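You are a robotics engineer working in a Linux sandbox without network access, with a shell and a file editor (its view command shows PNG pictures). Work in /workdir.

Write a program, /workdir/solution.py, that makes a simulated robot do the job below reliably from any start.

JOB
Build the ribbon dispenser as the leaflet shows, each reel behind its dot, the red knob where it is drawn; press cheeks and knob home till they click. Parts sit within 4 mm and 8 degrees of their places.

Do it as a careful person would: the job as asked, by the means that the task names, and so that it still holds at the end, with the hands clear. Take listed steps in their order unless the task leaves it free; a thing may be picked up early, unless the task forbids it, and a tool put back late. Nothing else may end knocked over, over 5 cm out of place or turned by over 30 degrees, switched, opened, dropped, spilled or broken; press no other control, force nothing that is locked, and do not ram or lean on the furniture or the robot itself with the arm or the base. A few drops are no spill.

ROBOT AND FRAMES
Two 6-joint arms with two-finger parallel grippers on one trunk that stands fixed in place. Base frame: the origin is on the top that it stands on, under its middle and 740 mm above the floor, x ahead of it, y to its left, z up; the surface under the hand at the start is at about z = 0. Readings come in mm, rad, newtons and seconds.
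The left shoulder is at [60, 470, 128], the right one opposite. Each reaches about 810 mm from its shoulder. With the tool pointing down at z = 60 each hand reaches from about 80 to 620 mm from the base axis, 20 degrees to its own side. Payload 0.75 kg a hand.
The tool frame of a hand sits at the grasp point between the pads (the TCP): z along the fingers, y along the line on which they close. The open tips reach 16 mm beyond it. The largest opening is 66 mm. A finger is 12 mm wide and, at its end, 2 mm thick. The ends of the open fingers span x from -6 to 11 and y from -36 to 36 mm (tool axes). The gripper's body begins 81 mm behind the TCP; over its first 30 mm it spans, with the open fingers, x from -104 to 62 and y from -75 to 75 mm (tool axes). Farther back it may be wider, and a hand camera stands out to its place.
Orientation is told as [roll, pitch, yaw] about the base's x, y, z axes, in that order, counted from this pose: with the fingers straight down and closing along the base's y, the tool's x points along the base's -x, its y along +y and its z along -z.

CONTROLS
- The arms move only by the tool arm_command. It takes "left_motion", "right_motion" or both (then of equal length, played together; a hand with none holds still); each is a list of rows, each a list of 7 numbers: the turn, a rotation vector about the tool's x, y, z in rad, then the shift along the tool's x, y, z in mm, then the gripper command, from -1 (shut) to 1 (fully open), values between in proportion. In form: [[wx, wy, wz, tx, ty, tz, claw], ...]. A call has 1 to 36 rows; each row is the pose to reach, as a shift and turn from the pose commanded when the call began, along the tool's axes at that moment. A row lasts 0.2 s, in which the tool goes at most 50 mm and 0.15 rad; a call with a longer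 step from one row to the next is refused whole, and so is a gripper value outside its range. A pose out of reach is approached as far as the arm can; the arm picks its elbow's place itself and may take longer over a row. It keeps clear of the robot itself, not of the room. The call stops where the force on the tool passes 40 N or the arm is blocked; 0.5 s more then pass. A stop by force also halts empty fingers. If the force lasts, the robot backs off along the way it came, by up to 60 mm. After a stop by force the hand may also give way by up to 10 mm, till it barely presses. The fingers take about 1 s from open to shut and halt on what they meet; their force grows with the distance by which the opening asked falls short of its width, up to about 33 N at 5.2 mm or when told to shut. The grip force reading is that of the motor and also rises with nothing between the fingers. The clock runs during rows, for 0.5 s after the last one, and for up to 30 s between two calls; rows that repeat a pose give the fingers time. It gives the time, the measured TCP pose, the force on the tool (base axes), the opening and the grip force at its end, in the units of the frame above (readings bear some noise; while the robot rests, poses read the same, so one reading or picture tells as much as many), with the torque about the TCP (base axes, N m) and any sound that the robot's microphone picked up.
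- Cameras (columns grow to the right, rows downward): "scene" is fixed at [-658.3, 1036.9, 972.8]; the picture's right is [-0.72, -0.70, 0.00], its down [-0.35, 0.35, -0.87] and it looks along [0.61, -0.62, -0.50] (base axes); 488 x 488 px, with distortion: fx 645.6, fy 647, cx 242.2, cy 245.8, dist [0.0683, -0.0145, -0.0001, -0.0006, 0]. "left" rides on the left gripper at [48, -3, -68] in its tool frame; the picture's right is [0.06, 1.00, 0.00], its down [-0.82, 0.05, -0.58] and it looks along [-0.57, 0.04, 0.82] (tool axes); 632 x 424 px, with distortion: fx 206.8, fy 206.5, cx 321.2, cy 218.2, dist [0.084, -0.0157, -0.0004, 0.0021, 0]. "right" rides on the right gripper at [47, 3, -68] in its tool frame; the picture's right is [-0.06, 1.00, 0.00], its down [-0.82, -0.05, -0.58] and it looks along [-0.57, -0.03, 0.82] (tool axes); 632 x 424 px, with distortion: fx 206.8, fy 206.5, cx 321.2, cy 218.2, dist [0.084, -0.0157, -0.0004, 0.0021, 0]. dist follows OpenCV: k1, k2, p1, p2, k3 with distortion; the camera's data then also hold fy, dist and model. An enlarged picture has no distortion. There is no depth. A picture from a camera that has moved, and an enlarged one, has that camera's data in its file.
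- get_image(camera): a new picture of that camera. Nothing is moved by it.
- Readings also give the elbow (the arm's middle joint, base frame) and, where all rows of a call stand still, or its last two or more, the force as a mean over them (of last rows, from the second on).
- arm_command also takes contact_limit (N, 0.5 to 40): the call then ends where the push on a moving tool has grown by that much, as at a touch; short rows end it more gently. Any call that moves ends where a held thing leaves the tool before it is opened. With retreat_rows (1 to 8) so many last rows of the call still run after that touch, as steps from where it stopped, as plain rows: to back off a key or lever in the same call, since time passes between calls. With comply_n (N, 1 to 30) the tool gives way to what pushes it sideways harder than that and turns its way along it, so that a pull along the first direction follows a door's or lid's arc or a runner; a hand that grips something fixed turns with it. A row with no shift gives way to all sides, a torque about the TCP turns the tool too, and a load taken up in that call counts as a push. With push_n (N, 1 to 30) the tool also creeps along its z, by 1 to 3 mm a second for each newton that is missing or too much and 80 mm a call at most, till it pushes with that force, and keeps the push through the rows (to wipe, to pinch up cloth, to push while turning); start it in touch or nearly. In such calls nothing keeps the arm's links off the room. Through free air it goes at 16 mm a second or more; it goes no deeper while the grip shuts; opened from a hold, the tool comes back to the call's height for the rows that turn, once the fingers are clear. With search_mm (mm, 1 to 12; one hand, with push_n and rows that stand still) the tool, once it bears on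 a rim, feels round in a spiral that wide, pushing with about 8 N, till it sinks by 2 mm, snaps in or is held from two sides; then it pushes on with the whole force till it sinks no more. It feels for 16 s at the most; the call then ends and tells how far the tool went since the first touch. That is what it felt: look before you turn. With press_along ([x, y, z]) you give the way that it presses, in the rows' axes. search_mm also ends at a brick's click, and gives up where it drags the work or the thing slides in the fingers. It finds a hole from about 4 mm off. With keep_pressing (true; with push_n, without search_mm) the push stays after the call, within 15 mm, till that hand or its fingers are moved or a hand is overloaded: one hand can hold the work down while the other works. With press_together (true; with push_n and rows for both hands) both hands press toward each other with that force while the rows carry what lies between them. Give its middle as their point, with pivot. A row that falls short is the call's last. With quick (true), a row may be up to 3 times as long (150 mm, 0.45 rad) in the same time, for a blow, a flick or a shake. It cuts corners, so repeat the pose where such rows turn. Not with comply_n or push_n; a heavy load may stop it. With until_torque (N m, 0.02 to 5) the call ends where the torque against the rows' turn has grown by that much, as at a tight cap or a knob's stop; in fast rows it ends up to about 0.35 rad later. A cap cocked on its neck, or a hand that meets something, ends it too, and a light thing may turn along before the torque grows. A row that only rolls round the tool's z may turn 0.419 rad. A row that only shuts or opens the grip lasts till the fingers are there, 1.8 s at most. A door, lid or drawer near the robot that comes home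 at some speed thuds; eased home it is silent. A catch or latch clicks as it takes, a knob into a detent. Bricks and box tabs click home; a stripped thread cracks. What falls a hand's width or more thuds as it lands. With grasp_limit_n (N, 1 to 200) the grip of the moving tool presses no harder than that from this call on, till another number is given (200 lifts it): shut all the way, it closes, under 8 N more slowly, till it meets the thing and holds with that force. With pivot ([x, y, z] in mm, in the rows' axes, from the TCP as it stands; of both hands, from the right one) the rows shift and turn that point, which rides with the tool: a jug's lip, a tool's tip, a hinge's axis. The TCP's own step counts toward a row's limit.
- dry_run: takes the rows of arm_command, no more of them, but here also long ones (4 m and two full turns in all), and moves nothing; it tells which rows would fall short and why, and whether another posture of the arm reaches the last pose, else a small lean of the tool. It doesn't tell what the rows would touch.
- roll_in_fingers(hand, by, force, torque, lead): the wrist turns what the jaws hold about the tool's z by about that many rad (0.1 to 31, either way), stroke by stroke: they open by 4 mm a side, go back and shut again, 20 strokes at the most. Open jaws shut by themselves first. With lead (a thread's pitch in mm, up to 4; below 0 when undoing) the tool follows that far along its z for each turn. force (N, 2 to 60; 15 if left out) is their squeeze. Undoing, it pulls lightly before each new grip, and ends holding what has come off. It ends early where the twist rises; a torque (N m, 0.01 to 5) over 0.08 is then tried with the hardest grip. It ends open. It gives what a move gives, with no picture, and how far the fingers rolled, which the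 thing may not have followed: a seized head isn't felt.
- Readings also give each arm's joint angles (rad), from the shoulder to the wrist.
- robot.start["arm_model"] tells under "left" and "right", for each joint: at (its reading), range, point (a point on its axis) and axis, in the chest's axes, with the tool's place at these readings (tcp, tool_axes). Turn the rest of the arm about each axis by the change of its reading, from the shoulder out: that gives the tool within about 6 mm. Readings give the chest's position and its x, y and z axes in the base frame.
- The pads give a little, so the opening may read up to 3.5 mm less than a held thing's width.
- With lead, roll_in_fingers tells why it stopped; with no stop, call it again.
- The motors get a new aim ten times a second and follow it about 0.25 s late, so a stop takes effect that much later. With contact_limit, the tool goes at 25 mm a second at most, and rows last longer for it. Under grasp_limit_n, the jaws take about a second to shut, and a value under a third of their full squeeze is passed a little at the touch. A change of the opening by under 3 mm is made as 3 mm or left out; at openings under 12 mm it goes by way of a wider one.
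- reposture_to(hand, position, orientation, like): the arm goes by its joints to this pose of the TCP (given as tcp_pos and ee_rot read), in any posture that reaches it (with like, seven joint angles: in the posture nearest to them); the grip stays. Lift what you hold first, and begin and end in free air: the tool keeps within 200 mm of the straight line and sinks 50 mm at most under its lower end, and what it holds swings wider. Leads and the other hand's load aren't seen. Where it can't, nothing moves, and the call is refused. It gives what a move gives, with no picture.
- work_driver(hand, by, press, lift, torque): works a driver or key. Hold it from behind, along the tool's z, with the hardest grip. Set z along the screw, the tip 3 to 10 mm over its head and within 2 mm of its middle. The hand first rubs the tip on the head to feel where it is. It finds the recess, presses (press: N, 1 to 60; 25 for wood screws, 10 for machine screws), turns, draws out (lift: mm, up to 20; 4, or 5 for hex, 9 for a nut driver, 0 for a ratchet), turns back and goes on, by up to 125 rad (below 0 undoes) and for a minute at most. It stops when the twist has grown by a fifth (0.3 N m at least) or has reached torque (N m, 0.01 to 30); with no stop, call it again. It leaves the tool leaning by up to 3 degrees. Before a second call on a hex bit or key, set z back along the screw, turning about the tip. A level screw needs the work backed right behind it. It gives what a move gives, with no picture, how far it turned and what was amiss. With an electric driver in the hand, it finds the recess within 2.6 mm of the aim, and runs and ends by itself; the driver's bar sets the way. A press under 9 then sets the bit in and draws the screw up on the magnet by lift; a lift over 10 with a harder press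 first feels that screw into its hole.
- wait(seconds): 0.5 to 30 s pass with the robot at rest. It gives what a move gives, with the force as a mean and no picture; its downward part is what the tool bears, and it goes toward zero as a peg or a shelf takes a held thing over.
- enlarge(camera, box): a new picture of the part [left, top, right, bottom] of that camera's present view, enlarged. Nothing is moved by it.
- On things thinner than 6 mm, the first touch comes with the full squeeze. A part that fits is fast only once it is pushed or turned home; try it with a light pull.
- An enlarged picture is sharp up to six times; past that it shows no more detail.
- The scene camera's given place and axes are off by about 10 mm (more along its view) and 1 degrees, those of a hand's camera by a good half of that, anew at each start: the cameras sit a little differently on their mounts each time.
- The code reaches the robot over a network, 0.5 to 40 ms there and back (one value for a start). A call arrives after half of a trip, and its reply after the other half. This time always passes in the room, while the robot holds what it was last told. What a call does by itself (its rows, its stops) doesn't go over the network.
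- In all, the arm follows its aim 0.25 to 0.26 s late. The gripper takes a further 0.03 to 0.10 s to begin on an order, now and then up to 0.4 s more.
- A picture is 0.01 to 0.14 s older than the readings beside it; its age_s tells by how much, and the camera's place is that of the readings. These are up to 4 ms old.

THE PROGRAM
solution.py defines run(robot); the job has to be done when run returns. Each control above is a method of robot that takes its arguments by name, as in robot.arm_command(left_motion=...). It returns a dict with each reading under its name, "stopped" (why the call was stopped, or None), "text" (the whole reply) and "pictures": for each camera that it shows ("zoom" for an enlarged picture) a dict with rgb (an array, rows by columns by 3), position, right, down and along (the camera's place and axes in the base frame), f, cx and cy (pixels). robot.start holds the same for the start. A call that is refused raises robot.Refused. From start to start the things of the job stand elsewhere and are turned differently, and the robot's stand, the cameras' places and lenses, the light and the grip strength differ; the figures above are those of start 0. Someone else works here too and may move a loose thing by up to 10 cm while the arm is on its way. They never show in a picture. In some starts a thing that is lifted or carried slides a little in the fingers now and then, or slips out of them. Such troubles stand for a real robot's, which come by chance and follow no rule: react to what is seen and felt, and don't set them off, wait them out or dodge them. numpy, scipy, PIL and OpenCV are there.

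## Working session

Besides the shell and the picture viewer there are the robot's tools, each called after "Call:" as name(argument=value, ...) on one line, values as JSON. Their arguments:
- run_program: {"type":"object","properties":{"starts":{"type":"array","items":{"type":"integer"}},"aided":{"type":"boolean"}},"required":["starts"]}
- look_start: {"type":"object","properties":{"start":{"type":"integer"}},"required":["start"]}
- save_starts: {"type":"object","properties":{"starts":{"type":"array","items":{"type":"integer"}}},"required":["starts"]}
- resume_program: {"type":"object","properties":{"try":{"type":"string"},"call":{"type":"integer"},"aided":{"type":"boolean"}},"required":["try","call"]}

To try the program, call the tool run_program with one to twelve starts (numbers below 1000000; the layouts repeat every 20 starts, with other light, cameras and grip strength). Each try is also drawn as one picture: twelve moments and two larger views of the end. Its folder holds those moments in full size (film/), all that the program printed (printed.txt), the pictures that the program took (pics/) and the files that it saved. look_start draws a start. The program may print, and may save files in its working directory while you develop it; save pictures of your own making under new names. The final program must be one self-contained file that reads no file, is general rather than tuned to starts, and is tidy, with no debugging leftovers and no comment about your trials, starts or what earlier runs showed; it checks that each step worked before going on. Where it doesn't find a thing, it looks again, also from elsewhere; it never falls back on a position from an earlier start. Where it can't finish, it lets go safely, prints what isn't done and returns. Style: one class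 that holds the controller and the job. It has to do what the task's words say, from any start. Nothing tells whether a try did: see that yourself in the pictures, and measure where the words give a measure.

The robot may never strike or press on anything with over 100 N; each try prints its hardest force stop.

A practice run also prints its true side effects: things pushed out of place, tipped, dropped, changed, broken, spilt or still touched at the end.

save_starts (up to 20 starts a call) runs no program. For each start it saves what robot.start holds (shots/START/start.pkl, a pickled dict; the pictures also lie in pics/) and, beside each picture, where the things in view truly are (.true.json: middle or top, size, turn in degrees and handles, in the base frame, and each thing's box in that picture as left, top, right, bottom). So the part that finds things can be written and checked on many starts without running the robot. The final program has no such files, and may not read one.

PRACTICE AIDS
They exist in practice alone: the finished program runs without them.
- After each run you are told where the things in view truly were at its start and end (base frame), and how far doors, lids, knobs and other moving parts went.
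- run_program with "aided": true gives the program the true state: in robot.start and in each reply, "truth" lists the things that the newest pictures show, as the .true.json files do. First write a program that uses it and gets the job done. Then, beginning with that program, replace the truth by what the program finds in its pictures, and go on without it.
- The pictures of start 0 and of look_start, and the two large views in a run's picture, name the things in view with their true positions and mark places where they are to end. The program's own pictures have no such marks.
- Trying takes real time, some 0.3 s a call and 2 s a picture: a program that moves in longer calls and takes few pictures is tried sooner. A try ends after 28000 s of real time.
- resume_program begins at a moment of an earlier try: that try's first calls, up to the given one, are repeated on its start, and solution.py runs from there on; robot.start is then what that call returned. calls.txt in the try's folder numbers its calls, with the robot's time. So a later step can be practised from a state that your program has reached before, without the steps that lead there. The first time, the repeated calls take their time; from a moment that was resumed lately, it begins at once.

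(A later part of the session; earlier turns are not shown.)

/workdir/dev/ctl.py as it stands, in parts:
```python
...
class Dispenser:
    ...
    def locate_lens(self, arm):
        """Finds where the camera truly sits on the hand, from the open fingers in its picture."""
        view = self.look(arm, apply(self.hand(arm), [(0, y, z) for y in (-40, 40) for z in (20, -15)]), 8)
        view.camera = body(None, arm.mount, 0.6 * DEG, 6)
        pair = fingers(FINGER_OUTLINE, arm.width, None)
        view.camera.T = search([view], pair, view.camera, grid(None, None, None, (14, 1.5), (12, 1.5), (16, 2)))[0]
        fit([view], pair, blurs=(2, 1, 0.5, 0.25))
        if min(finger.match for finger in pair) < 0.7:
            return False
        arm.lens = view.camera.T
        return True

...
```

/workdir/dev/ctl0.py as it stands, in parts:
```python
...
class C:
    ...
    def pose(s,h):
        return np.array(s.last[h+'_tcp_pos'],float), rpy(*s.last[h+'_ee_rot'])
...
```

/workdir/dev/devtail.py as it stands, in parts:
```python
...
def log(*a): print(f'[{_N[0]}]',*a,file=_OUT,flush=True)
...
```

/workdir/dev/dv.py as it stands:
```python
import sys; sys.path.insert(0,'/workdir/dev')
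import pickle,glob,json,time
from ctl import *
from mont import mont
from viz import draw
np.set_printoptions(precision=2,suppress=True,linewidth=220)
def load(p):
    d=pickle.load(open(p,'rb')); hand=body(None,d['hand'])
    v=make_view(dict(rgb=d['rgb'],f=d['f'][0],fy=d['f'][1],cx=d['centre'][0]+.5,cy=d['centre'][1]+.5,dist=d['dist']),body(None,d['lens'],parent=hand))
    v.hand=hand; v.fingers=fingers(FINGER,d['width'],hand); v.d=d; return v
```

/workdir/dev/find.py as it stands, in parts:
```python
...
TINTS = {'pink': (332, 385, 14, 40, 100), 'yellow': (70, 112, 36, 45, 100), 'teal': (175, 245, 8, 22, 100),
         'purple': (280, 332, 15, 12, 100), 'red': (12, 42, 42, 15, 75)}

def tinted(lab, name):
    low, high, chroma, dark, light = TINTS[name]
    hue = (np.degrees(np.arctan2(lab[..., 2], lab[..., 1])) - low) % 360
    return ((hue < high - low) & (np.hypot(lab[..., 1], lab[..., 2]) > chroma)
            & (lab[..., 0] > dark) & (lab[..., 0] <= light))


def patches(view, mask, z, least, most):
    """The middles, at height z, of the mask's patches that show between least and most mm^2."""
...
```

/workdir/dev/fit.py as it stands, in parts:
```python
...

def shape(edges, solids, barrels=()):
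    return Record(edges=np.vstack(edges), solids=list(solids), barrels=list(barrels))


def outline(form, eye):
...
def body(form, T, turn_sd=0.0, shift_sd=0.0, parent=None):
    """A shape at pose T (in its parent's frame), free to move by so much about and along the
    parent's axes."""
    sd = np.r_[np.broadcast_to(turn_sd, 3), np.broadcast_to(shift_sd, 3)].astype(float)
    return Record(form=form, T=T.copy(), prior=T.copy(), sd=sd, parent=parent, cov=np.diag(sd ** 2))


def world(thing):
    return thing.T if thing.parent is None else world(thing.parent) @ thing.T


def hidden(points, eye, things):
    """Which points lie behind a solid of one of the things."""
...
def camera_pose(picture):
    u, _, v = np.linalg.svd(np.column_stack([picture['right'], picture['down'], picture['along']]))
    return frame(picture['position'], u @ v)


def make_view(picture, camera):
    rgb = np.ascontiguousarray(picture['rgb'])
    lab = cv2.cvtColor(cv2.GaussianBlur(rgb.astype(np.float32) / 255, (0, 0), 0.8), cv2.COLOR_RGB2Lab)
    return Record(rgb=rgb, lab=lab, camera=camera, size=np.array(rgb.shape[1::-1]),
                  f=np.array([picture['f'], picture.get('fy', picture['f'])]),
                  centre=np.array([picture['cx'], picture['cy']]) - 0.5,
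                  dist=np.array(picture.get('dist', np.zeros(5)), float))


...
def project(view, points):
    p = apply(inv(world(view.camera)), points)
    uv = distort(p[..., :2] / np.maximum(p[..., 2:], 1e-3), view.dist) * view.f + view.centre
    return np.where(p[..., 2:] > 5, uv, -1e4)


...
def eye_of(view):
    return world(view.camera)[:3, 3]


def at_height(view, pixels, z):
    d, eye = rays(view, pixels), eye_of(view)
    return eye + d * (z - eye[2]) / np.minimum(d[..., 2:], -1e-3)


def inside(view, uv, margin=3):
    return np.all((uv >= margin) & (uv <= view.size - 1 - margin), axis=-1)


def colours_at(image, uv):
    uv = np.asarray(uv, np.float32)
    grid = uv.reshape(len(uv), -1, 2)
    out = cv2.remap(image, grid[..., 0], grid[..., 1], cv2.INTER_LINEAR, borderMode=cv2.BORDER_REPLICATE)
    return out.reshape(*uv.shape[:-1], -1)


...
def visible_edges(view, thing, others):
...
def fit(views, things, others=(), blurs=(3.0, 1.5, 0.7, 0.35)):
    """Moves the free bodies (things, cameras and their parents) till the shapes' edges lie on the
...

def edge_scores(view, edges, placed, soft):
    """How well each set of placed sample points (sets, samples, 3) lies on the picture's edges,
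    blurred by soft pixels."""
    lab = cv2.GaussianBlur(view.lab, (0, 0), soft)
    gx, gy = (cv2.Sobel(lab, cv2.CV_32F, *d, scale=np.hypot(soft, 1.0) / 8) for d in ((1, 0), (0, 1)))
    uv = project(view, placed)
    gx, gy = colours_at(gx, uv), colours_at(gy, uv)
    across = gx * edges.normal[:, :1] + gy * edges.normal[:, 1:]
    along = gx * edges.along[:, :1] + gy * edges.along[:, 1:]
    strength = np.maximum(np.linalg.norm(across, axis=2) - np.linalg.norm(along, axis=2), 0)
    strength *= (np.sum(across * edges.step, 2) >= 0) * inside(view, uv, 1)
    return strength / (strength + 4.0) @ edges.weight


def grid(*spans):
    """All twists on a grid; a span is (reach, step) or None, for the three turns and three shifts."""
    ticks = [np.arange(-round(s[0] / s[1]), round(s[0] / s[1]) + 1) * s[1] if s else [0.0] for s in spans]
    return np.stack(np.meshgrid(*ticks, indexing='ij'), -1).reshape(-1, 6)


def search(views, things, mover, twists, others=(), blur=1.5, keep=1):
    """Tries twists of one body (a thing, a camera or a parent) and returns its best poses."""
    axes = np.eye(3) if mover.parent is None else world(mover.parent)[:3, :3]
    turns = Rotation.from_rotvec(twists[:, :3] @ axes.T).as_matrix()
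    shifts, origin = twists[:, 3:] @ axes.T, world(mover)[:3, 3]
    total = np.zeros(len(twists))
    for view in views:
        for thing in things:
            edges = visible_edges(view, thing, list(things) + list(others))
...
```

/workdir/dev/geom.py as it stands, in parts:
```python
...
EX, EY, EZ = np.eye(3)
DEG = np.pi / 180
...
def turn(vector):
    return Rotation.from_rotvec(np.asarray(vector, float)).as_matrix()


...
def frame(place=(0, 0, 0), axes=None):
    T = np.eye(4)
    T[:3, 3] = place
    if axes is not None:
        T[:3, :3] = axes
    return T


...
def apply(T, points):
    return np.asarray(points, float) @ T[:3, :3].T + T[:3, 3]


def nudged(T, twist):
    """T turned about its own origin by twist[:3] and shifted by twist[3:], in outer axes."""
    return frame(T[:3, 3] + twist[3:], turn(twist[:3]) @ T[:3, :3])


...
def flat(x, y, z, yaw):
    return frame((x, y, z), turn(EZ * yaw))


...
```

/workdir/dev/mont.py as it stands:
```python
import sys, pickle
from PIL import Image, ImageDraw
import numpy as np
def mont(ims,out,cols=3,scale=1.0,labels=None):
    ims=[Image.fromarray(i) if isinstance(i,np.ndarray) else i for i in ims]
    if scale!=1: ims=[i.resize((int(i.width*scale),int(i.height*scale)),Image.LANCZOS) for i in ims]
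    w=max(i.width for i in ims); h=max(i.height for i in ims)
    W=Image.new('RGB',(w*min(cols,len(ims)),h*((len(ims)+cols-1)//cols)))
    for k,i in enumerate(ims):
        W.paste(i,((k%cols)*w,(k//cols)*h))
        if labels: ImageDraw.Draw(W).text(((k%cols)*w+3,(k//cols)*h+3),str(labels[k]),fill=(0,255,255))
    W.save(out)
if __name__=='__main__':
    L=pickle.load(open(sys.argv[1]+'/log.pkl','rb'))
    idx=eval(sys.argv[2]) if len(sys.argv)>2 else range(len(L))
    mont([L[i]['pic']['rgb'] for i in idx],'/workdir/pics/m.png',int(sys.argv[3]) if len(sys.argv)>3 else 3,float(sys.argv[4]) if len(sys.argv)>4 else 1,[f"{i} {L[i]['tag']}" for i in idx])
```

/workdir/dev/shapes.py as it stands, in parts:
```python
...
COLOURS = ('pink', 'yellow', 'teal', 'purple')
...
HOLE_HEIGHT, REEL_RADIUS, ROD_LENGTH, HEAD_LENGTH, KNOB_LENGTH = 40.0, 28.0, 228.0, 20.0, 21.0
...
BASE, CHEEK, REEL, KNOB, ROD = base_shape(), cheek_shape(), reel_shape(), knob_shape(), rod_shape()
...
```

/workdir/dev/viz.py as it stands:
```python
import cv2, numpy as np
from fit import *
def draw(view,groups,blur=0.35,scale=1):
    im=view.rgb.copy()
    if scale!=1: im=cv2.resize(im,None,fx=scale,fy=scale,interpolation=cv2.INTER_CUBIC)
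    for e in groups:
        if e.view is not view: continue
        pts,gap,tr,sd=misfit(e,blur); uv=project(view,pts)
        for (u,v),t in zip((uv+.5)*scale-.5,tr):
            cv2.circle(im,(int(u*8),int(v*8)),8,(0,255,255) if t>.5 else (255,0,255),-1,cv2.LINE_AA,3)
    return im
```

View /workdir/pics/m.png

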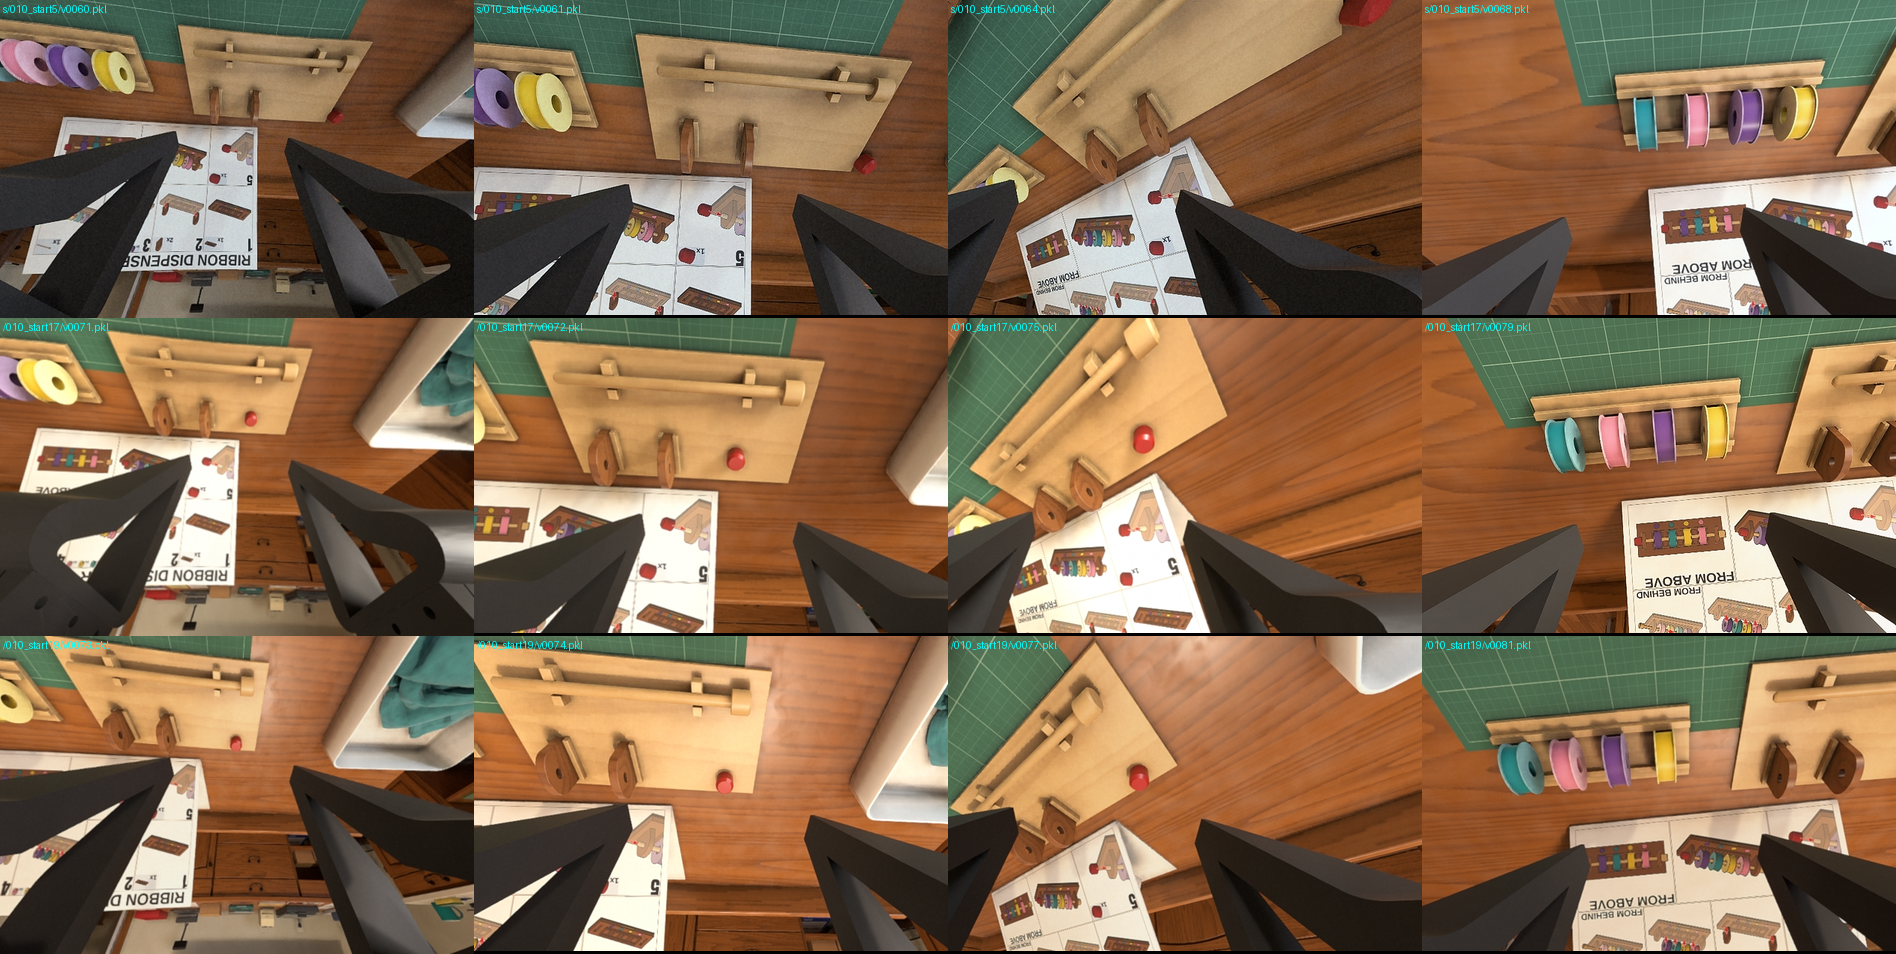

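```bash
cd /workdir; python3 - <<'E'
s=open('dev/fit.py').read()
old=s[s.index("def edge_scores("):s.index("def grid(")]
new='''def edge_scores(view, edges, placed, soft):
    """How well each set of placed sample points (sets, samples, 3) lies on the picture's edges,
    blurred by about soft pixels."""
    soft = 1.4 ** round(np.log(soft) / np.log(1.4))
    if soft not in view.slopes:
        lab = cv2.GaussianBlur(view.lab, (0, 0), soft)
        view.slopes[soft] = [cv2.Sobel(lab, cv2.CV_32F, *d, scale=np.hypot(soft, 1.0) / 8) for d in ((1, 0), (0, 1))]
    uv = project(view, placed)
    gx, gy = (colours_at(slope, uv) for slope in view.slopes[soft])
    normal, tangent = edges.normal.astype(np.float32), edges.along.astype(np.float32)
    across = gx * normal[:, :1] + gy * normal[:, 1:]
    along = gx * tangent[:, :1] + gy * tangent[:, 1:]
    strength = np.sqrt(np.einsum('tnc,tnc->tn', across, across)) - np.sqrt(np.einsum('tnc,tnc->tn', along, along))
    strength = np.maximum(strength, 0) * (np.einsum('tnc,nc->tn', across, edges.step) >= 0) * inside(view, uv, 1)
    return strength / (strength + 3.0) @ edges.weight


'''
s=s.replace(old,new)
s=s.replace("return Record(rgb=rgb, lab=lab, camera=camera,","return Record(rgb=rgb, lab=lab, slopes={}, camera=camera,")
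old=s[s.index("def search("):]
new='''def search(view, things, mover, twists, others=(), blur=1.5):
    """Tries twists of one body (the thing, or else the camera), leaves it at the best and returns
    how well the edges lie then, from 0 to 1."""
    axes = np.eye(3) if mover.parent is None else world(mover.parent)[:3, :3]
    turns = Rotation.from_rotvec(twists[:, :3] @ axes.T).as_matrix()
    shifts, origin = twists[:, 3:] @ axes.T, world(mover)[:3, 3]
    total, count = np.zeros(len(twists)), 25.0
    for thing in things:
        edges = visible_edges(view, thing, list(things) + list(others))
        if not len(edges.uv):
            continue
        thin = max(1, len(edges.uv) // 100)
        for name in ('local', 'normal', 'along', 'step', 'weight'):
            setattr(edges, name, getattr(edges, name)[::thin])
        points = apply(world(thing), edges.local) - origin
        if mover is view.camera:
            placed = (points - shifts[:, None]) @ turns
        else:
            placed = points @ turns.transpose(0, 2, 1) + shifts[:, None]
        total += thin * edge_scores(view, edges, placed + origin, max(0.8, blur * np.median(edges.scale) / 2))
        count += thin * edges.weight.sum()
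    total *= 1 - 0.04 * np.linalg.norm(twists / np.maximum(np.abs(twists).max(0), 1e-9), axis=1)
    mover.T = nudged(mover.T, twists[np.argmax(total)])
    return total.max() / count
'''
s=s.replace(old,new)
s=s.replace("""def shape(edges, solids, barrels=()):
    return Record(edges=np.vstack(edges), solids=list(solids), barrels=list(barrels))""","""def shape(edges, solids, barrels=()):
    edges = np.vstack(edges)
    return Record(edges=edges, solids=list(solids), barrels=list(barrels),
                  middle=(edges[:, :3].min(0) + edges[:, :3].max(0)) / 2)""")
open('dev/fit.py','w').write(s)
s=open('dev/ctl.py').read()
s=s.replace("view.camera.T = search([view], pair, view.camera, grid(None, None, None, (14, 1.5), (12, 1.5), (16, 2)))[0]","search(view, pair, view.camera, grid(None, None, None, (14, 1.5), (12, 1.5), (16, 2)))")
open('dev/ctl.py','w').write(s)
s=open('dev/find.py').read()
s=s.replace("""'purple': (280, 332, 15, 12, 100), 'red': (12, 42, 42, 15, 75)}""","""'purple': (280, 332, 15, 12, 100), 'red': (5, 41, 36, 12, 75), 'beech': (64, 100, 14, 38, 100),
         'brown': (30, 66, 10, 5, 68)}""")
s+='''

def silhouette(view, thing):
    """Which pixels a thing covers."""
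    uv = project(view, apply(world(thing), thing.form.edges[:, :3]))
    mask = np.zeros(view.lab.shape[:2], np.uint8)
    cv2.fillConvexPoly(mask, cv2.convexHull(np.clip(uv, -2000, 2000).round().astype(np.int32)), 1)
    return mask > 0


def tint_share(view, thing, tint, others):
    """The share of the thing's visible middle that has its tint."""
    points = thing.form.edges[:, :3]
    core = thing.form.middle + (points - thing.form.middle) * (0.8 if thing.form is not ROD else [0.5, 0.5, 0.95])
    if thing.form is ROD:
        core = np.vstack([core, np.linspace(0, ROD_LENGTH - 5, 60)[:, None] * EZ])
    core = apply(world(thing), core)
    uv = project(view, core)
    keep = inside(view, uv) & ~hidden(core, eye_of(view), others)
    return float(tinted(colours_at(view.lab, uv[keep]), tint).mean()) if keep.sum() > 8 else 0.0


def stances(form):
    """The ways in which a part may rest on a level top: its pose at the origin, and the turns to try."""
    lying, half = turn(EY * 90 * DEG), np.arange(0, 180, 15) * DEG
    whole = np.r_[half, half + np.pi]
    if form is CHEEK:
        return [(frame(), half), (frame((-30, 0, 5), lying), whole)]
    if form is REEL:
        return [(frame(REEL_RADIUS * EZ, lying), half), (frame(11 * EZ), [0.0])]
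    return [(frame(), [0.0]), (frame(KNOB_LENGTH * EZ, turn(EX * np.pi)), [0.0]),
            (frame((-KNOB_LENGTH / 2, 0, 12), lying), whole[::2]),
            (frame(5 * EZ, turn(EY * 25 * DEG)), whole[::2])]


def seeds(view, part):
    """Pixels near which a part may be, by its colour."""
    mask = tinted(view.lab, part.tint)
    if part.form is CHEEK:
        ground = (tinted(view.lab, 'beech') | (view.lab[..., 1] < -6)).astype(np.uint8)
        size = int(55 * view.f[0] / eye_of(view)[2]) | 1
        ground = cv2.morphologyEx(ground, cv2.MORPH_CLOSE, cv2.getStructuringElement(cv2.MORPH_ELLIPSE, (size, size)))
        mask &= ground > 0
    elif part.tint == 'yellow':
        mask &= np.hypot(view.lab[..., 1], view.lab[..., 2]) > np.percentile(
            np.hypot(view.lab[..., 1], view.lab[..., 2])[mask], 85) if mask.any() else False
    size = int(4 * view.f[0] / eye_of(view)[2]) | 1
    mask = cv2.morphologyEx(mask.astype(np.uint8), cv2.MORPH_OPEN, np.ones((size, size), np.uint8))
    least, most = (120, 1300) if part.form is KNOB else (200, 6000)
    return patches(view, mask, part.form.middle[2] + 8 if part.form is not REEL else 36, least, most)


def refine(view, part, T, others, turn_sd=3 * DEG, shift_sd=4.0, blurs=(2, 1.2, 0.7, 0.35), parent=None):
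    """Fits a part near a pose. Its 'merit' tells how well edges and colour agree, from 0 to 1."""
    thing = body(part.form, T, turn_sd, shift_sd, parent)
    fit([view], [thing], others, blurs)
    thing.tint = tint_share(view, thing, part.tint, others)
    thing.merit = thing.match * min(1.0, 0.3 + thing.tint * 1.4) * thing.seen / (thing.seen + 4)
    return thing


def locate(view, part, seed, others, reach=20.0):
    """The best fit of a part, resting in any way, near the line of sight through a point."""
    tries, pixel = [], project(view, seed)
    shifts = grid(None, None, None, (reach, 2), (reach, 2), None)
    for stance, yaws in stances(part.form):
        for top in (0.0, 8.0):
            middle = apply(stance, part.form.middle)
            x, y, _ = at_height(view, pixel, top + middle[2])
            for yaw in yaws:
                thing = body(part.form, flat(x, y, top, yaw) @ frame(-middle * [1, 1, 0]) @ stance)
                tries.append((search(view, [thing], thing, shifts, others, 2.5), thing.T))
    tries.sort(key=lambda t: -t[0])
    fits = [refine(view, part, T, others, np.array([3, 3, 8]) * DEG, (6, 6, 3)) for _, T in tries[:6]]
    return max(fits, key=lambda thing: thing.merit)


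def locate_rod(view, part, others, sweep):
    """The best fit of the rod on or along a long patch of light wood, turned from it by up to sweep."""
    mask = cv2.morphologyEx(tinted(view.lab, 'beech').astype(np.uint8), cv2.MORPH_OPEN, np.ones((3, 3), np.uint8))
    tries = []
    for contour in cv2.findContours(mask, cv2.RETR_EXTERNAL, cv2.CHAIN_APPROX_SIMPLE)[0]:
        rim = at_height(view, contour[:, 0], 8.0)[:, :2]
        (x, y), sides, angle = cv2.minAreaRect(rim.astype(np.float32))
        if not 150 < max(sides) < 450 or np.hypot(x, y) > 700:
            continue
        along = (angle + 90 * (sides[1] > sides[0])) * DEG
        for yaw in along + np.arange(-sweep, sweep + 0.01, 10 * DEG):
            for end in (0, np.pi):
                for z, dip in ((27.0, 0.0), (8.0, 1.5 * DEG), (16.0, 1.5 * DEG)):
                    pivot = body(None, flat(x, y, z, yaw + end))
                    seat = frame(axes=turn(EY * (90 * DEG + dip))) @ frame(-ROD.middle)
                    thing = body(ROD, seat, parent=body(None, np.eye(4), parent=pivot))
                    across = min(min(sides) / 2 + 6, 75)
                    twists = grid(None, None, (4.5 * DEG, 1.5 * DEG), (30, 5), (across, 2.5), None)
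                    tries.append((search(view, [thing], thing.parent, twists, others, 3.0), world(thing)))
    fits = []
    for _, T in sorted(tries, key=lambda t: -t[0])[:6]:
        thing = body(ROD, np.eye(4), parent=body(None, T))
        search(view, [thing], thing, grid(None, None, None, (2, 1), (2, 1), (45, 1.5)), others)
        fits.append(refine(view, part, world(thing), others, 1.5 * DEG, 3.0))
    return max(fits, key=lambda thing: thing.merit, default=None)
'''
open('dev/find.py','w').write(s)
E
cat > dev/t16.py <<'E'
from dv import *
P=[Record(name='cheek',form=CHEEK,tint='brown'),Record(name='knob',form=KNOB,tint='red')]+[Record(name=c,form=REEL,tint=c) for c in COLOURS]
rod=Record(name='rod',form=ROD,tint='beech'); ims=[]
for s in(5,17,19,4):
    fs=[f for f in sorted(glob.glob(f'/workdir/runs/010_start{s}/v*.pkl')) if pickle.load(open(f,'rb'))['who']=='run']
    for w,z,parts in((0,1,P[:2]),(4,5,P[2:])):
        vw,vz=load(fs[w]),load(fs[z]); G=[]
        for p in parts:
            for sd in seeds(vw,p)[:4]:
                t=time.time(); th=locate(vz,p,sd,vz.fingers); print(s,p.name,sd,'->',apply(th.T,p.form.middle),th.T[:3,2],f'{th.merit:.2f} {th.match:.2f} {th.seen} {th.tint:.2f} {time.time()-t:.1f}s')
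                if th.merit>.5: G+=fit([vz],[th],vz.fingers,(.35,))
        if w==0:
            t=time.time(); th=locate_rod(vz,rod,vz.fingers,0); print(s,'rod',apply(th.T,ROD.middle),th.T[:3,2],f'{th.merit:.2f} {th.match:.2f} {th.seen} {th.tint:.2f} {time.time()-t:.1f}s');G+=fit([vz],[th],vz.fingers,(.35,))
        ims.append(draw(vz,G))
mont(ims,'/workdir/pics/m.png',3)
E
python3 dev/t16.py
```

```text
5 cheek [465.75 165.93  38.37] -> [469.53 169.01  28.41] [-0.02  0.02  1.  ] 0.83 0.85 136 0.98 0.8s
5 cheek [454.12  91.96  38.37] -> [468.64  91.45  30.17] [ 0.01 -0.03  1.  ] 0.84 0.86 136 0.98 0.8s
5 cheek [404.43   0.14  38.37] -> [430.16  13.48  17.59] [-0.02  1.   -0.01] 0.53 0.54 138 1.00 0.8s
5 cheek [ 569.88 -162.53   38.37] -> [ 586.28 -170.94   38.37] [ 0.01 -0.    1.  ] 0.74 0.82 34 0.60 0.5s
5 knob [487.51 348.71  18.5 ] -> [483.04 341.    19.72] [0.01 0.42 0.91] 0.95 1.00 73 0.75 0.4s
5 knob [742.72  71.18  18.5 ] -> [727.97  78.2   23.94] [-0.41  0.    0.91] 0.60 0.63 82 0.62 0.4s
5 rod [385.72 189.45  28.54] [-0.01 -1.    0.  ] 0.93 0.94 298 0.95 1.3s
5 pink [ 419.14 -166.8    36.  ] -> [ 422.74 -166.73   31.63] [-0.05  0.99  0.1 ] 0.93 0.95 154 1.00 0.4s
5 pink [627.87  80.18  36.  ] -> [628.55  97.22  27.7 ] [0.25 0.97 0.  ] 0.21 0.56 97 0.07 0.3s
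5 pink [ 593.69 -106.05   36.  ] -> [ 593.78 -108.17   34.8 ] [ 0.98  0.22 -0.02] 0.32 0.53 118 0.23 0.4s
5 teal [ 417.29 -227.11   36.  ] -> [ 420.95 -225.78   34.21] [0.   1.   0.02] 0.96 0.99 153 1.00 0.4s
5 teal [ 594.89 -155.24   36.  ] -> [ 589.73 -145.77   38.79] [ 0.07  1.   -0.07] 0.33 0.58 164 0.20 0.4s
5 purple [ 418.28 -107.13   36.  ] -> [ 422.61 -113.03   33.02] [0.01 1.   0.  ] 0.95 0.97 162 0.67 0.4s
17 cheek [ 580.75 -237.16   38.37] -> [ 570.33 -228.34   38.67] [-0.   -0.02  1.  ] 0.56 0.59 74 0.60 0.4s
17 cheek [ 562.17 -100.33   38.37] -> [ 592.25 -119.07    7.42] [-0.58  0.82  0.04] 0.74 0.77 109 0.92 0.7s
17 cheek [ 471.86 -186.25   38.37] -> [ 468.71 -182.07   38.2 ] [-0.  0.  1.] 0.38 0.43 35 0.86 0.3s
17 cheek [445.96 155.29  38.37] -> [459.49 145.03  38.8 ] [-0.    0.09  1.  ] 0.40 0.44 143 0.45 0.8s
17 knob [716.55  -1.53  18.5 ] -> [709.57   4.87  19.33] [ 0.05  0.02 -1.  ] 0.65 0.69 67 0.74 0.4s
17 knob [457.95 157.95  18.5 ] -> [456.62 156.92  16.16] [ 0.03  0.01 -1.  ] 0.93 1.00 57 0.81 0.4s
17 knob [578.13  56.6   18.5 ] -> [578.73  55.61  13.24] [-0.36  0.18  0.92] 0.65 0.68 82 0.70 0.4s
17 knob [ 597.44 -220.     18.5 ] -> [ 614.78 -210.44   19.8 ] [ 0.82 -0.57 -0.01] 0.19 0.69 49 0.00 0.4s
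17 rod [380.33  94.65  18.96] [ 0.01 -1.   -0.02] 0.79 0.81 298 1.00 2.0s
17 pink [ 410.47 -268.01   36.  ] -> [ 418.37 -265.84   32.59] [-0.01  1.    0.01] 0.82 0.84 164 0.56 0.4s
17 yellow [407.23 102.44  36.  ] -> [390.52  91.02  28.  ] [1. 0. 0.] 0.00 0.00 0 0.00 0.0s
17 yellow [ 415.47 -148.7    36.  ] -> [ 416.77 -153.18   35.81] [-0.    1.    0.01] 0.81 0.83 163 0.72 0.4s
17 yellow [440.   184.01  36.  ] -> [424.19 174.8   28.  ] [1. 0. 0.] 0.00 0.00 0 0.00 0.0s
17 yellow [ 577.66 -183.92   36.  ] -> [ 585.35 -190.76   29.83] [-0.07  1.   -0.03] 0.43 0.55 142 0.36 0.4s
17 teal [ 412.19 -324.62   36.  ] -> [ 418.4  -322.27   32.72] [-0.01  1.    0.01] 0.84 0.86 162 0.81 0.4s
17 purple [ 410.56 -210.21   36.  ] -> [ 418.03 -209.17   32.71] [-0.    1.    0.01] 0.94 0.97 117 0.67 0.4s
19 cheek [473.05   5.4   38.37] -> [457.69   9.99  37.59] [-0.02  0.03  1.  ] 0.81 0.83 139 1.00 0.7s
19 cheek [556.74  18.87  38.37] -> [546.99  19.89  38.11] [0.11 0.1  0.99] 0.54 0.63 119 0.42 0.6s
19 cheek [458.42 134.36  38.37] -> [467.91 148.63  30.07] [-0.06 -0.13  0.99] 0.59 0.62 144 0.48 0.7s
19 cheek [ 407.35 -128.77   38.37] -> [ 391.5  -123.99   30.2 ] [0.02 0.01 1.  ] 0.46 0.53 38 0.48 0.4s
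19 knob [475.15 135.53  18.5 ] -> [475.99 135.16  10.7 ] [ 0.02  0.   -1.  ] 0.94 1.00 58 0.82 0.4s
19 rod [369.99  34.57  14.62] [-0.01 -1.   -0.01] 0.83 0.84 301 0.90 1.8s
19 pink [ 419.12 -321.28   36.  ] -> [ 424.55 -318.48   34.3 ] [0.   1.   0.01] 0.86 0.88 163 0.77 0.4s
19 pink [ 428.9  -255.39   36.  ] -> [ 423.77 -262.03   35.94] [0. 1. 0.] 0.71 0.81 164 0.43 0.4s
19 yellow [395.41  74.48  36.  ] -> [376.59  55.7   36.33] [-0.96  0.28 -0.01] 0.13 0.53 17 0.00 0.1s
19 yellow [ 423.64 -205.36   36.  ] -> [ 423.53 -205.97   36.5 ] [-0.05  1.    0.03] 0.89 0.92 131 1.00 0.4s
19 yellow [ 592.61 -273.73   36.  ] -> [ 601.35 -279.23   25.29] [-0.73  0.68 -0.01] 0.33 0.54 162 0.23 0.4s
19 yellow [626.68 -98.33  36.  ] -> [606.03 -93.43  36.21] [0.3  0.95 0.02] 0.35 0.52 164 0.28 0.4s
19 teal [ 419.48 -378.16   36.  ] -> [ 422.9  -373.21   37.5 ] [0.   1.   0.02] 0.92 0.94 162 0.85 0.4s
19 purple [ 418.99 -265.64   36.  ] -> [ 423.72 -262.01   36.05] [0. 1. 0.] 0.79 0.81 164 0.55 0.4s
4 cheek [483.29  57.21  38.37] -> [473.7   36.71  38.85] [0.03 0.02 1.  ] 0.87 0.90 139 1.00 0.8s
4 cheek [ 594.39 -235.88   38.37] -> [ 585.96 -220.01   38.41] [-0.04 -0.02  1.  ] 0.58 0.61 75 0.66 0.4s
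4 cheek [559.81 125.8   38.37] -> [589.75 131.43   2.9 ] [-0.91  0.41 -0.03] 0.62 0.64 140 0.94 0.8s
4 cheek [375.53 127.95  38.37] -> [387.91 109.73  12.3 ] [-0.06  1.   -0.03] 0.24 0.43 130 0.19 0.8s
4 knob [728.88  41.8   18.5 ] -> [723.28  47.21  19.18] [ 0.04  0.03 -1.  ] 0.62 0.66 68 0.84 0.4s
4 knob [ 614.11 -184.64   18.5 ] -> [ 613.68 -194.28   15.08] [0.33 0.18 0.93] 0.48 0.61 62 0.38 0.3s
4 knob [ 412.17 -264.22   18.5 ] -> [ 395.15 -294.44   10.5 ] [0. 0. 1.] 0.00 0.00 0 0.00 0.1s
4 knob [466.85 198.22  18.5 ] -> [467.39 198.48  10.71] [ 0.01 -0.   -1.  ] 0.89 0.95 57 0.66 0.4s
4 rod [383.98 126.93  10.62] [ 0.05 -1.   -0.01] 0.79 0.85 299 0.46 1.2s
4 pink [ 420.52 -221.53   36.  ] -> [ 422.53 -220.86   33.84] [ 0.    1.   -0.02] 0.85 0.88 115 1.00 0.4s
4 yellow [ 408.15 -101.99   36.  ] -> [ 423.9  -106.72   30.97] [0.01 1.   0.01] 0.90 0.92 161 0.50 0.3s
4 teal [ 420.47 -279.49   36.  ] -> [ 421.89 -276.68   35.46] [ 0.  1. -0.] 0.89 0.91 162 0.88 0.3s
4 purple [ 420.61 -160.92   36.  ] -> [ 424.51 -160.64   29.46] [-0.06  0.99  0.1 ] 0.85 0.88 152 0.99 0.3s
```

View /workdir/pics/m.png

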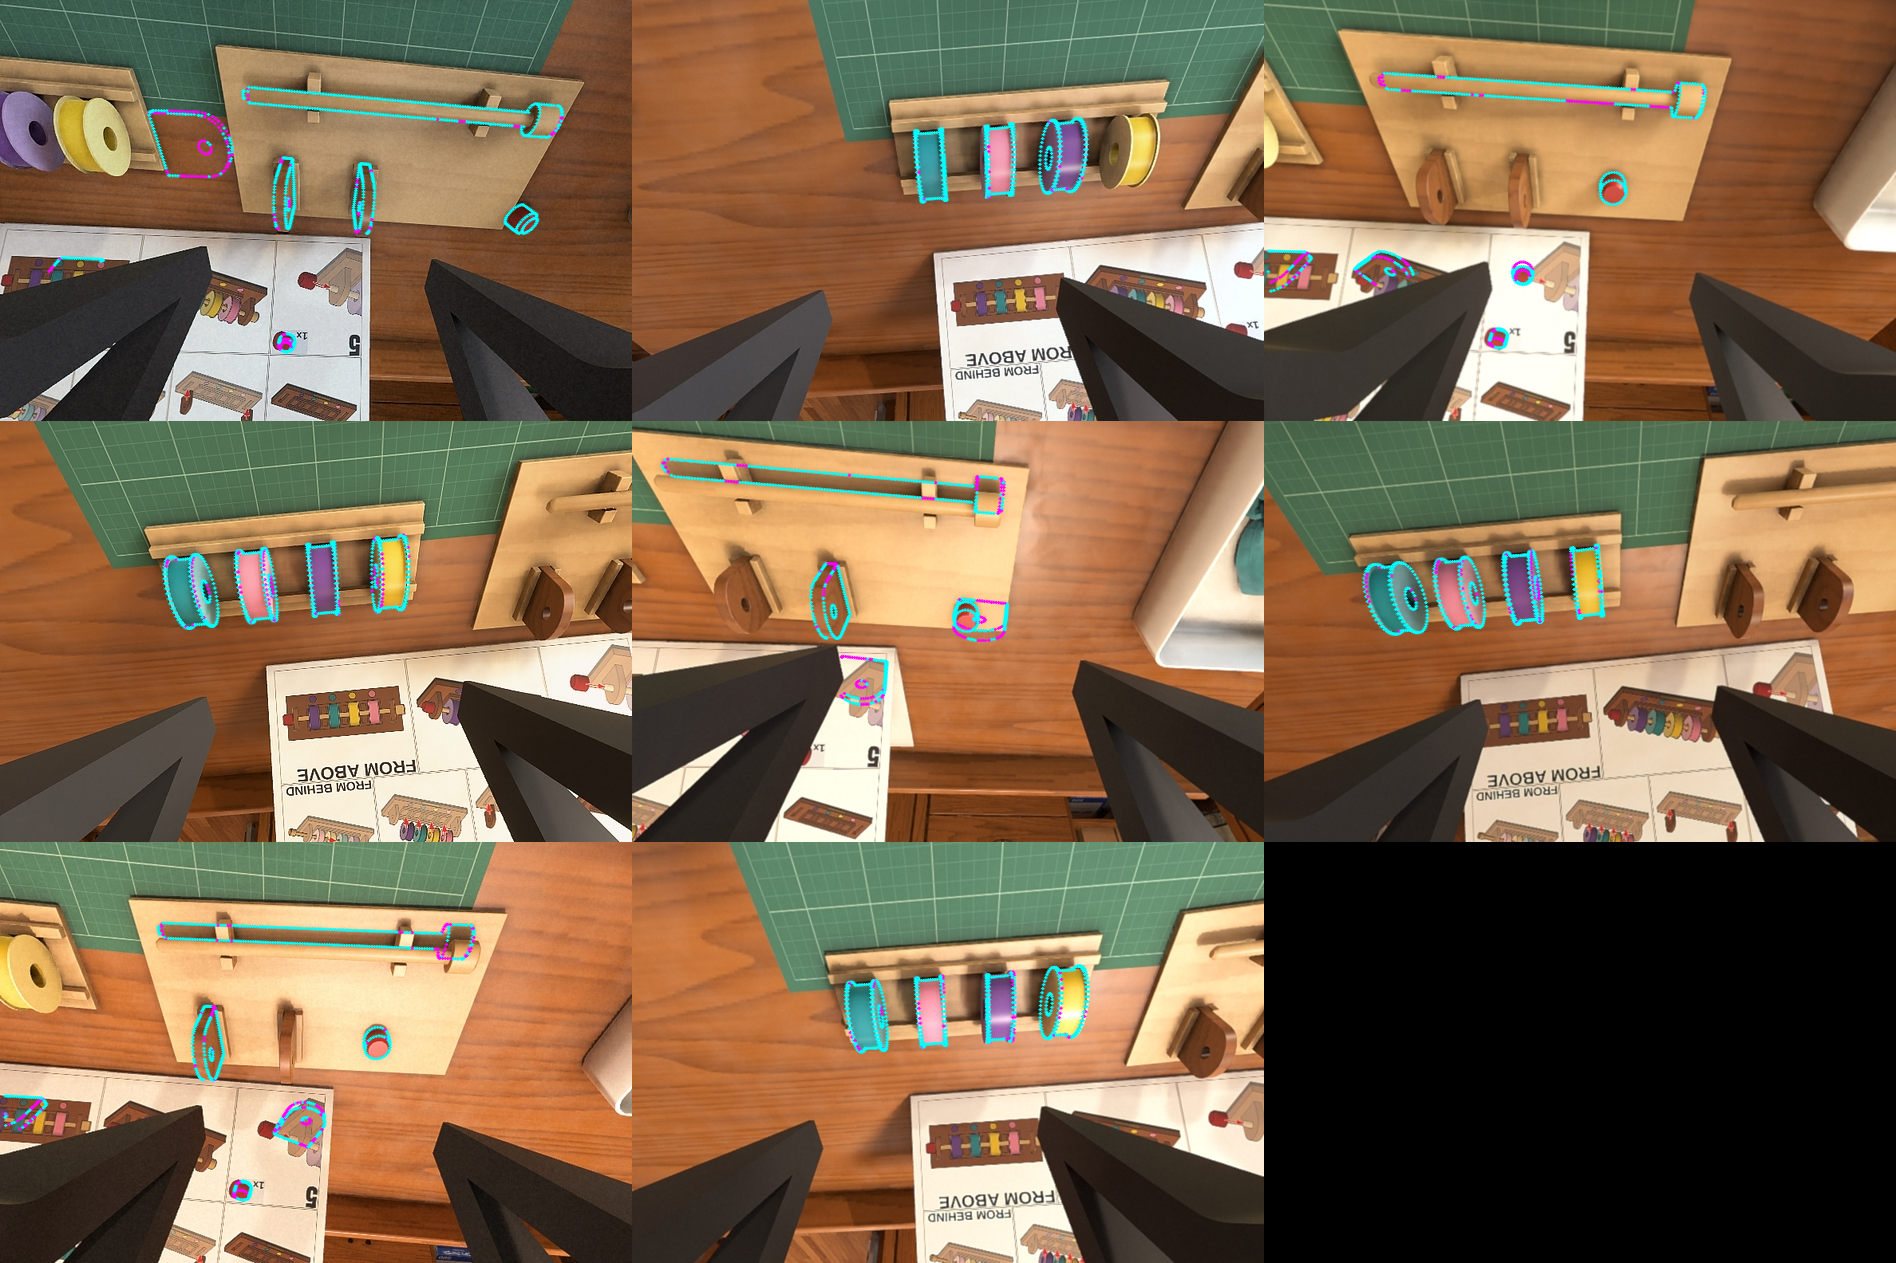

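```bash
cd /workdir; cat > dev/t17.py <<'E'
from dv import *
ims=[]
for run,P,idx in(('006_start0',[(474,162),(474,87)],(65,67,69)),):
    L=pickle.load(open(f'/workdir/runs/{run}/log.pkl','rb'))
    for i in idx:
        v=make_view(L[i]['pic'],body(None,camera_pose(L[i]['pic'])))
        ims.append(v.rgb)
L=pickle.load(open(f'/workdir/runs/006_start15/log.pkl','rb'))
ims+=[l['pic']['rgb'] for l in L if l['tag']=='cheek:left:z']
c=[ims[0][30:380,150:420],ims[2][:350,180:450],ims[3][:350,180:450]]
mont([cv2.resize(i,None,fx=2.4,fy=2.4,interpolation=cv2.INTER_CUBIC) for i in c],'/workdir/pics/m.png',3)
E
python3 dev/t17.py
```

```text
(no output)
```

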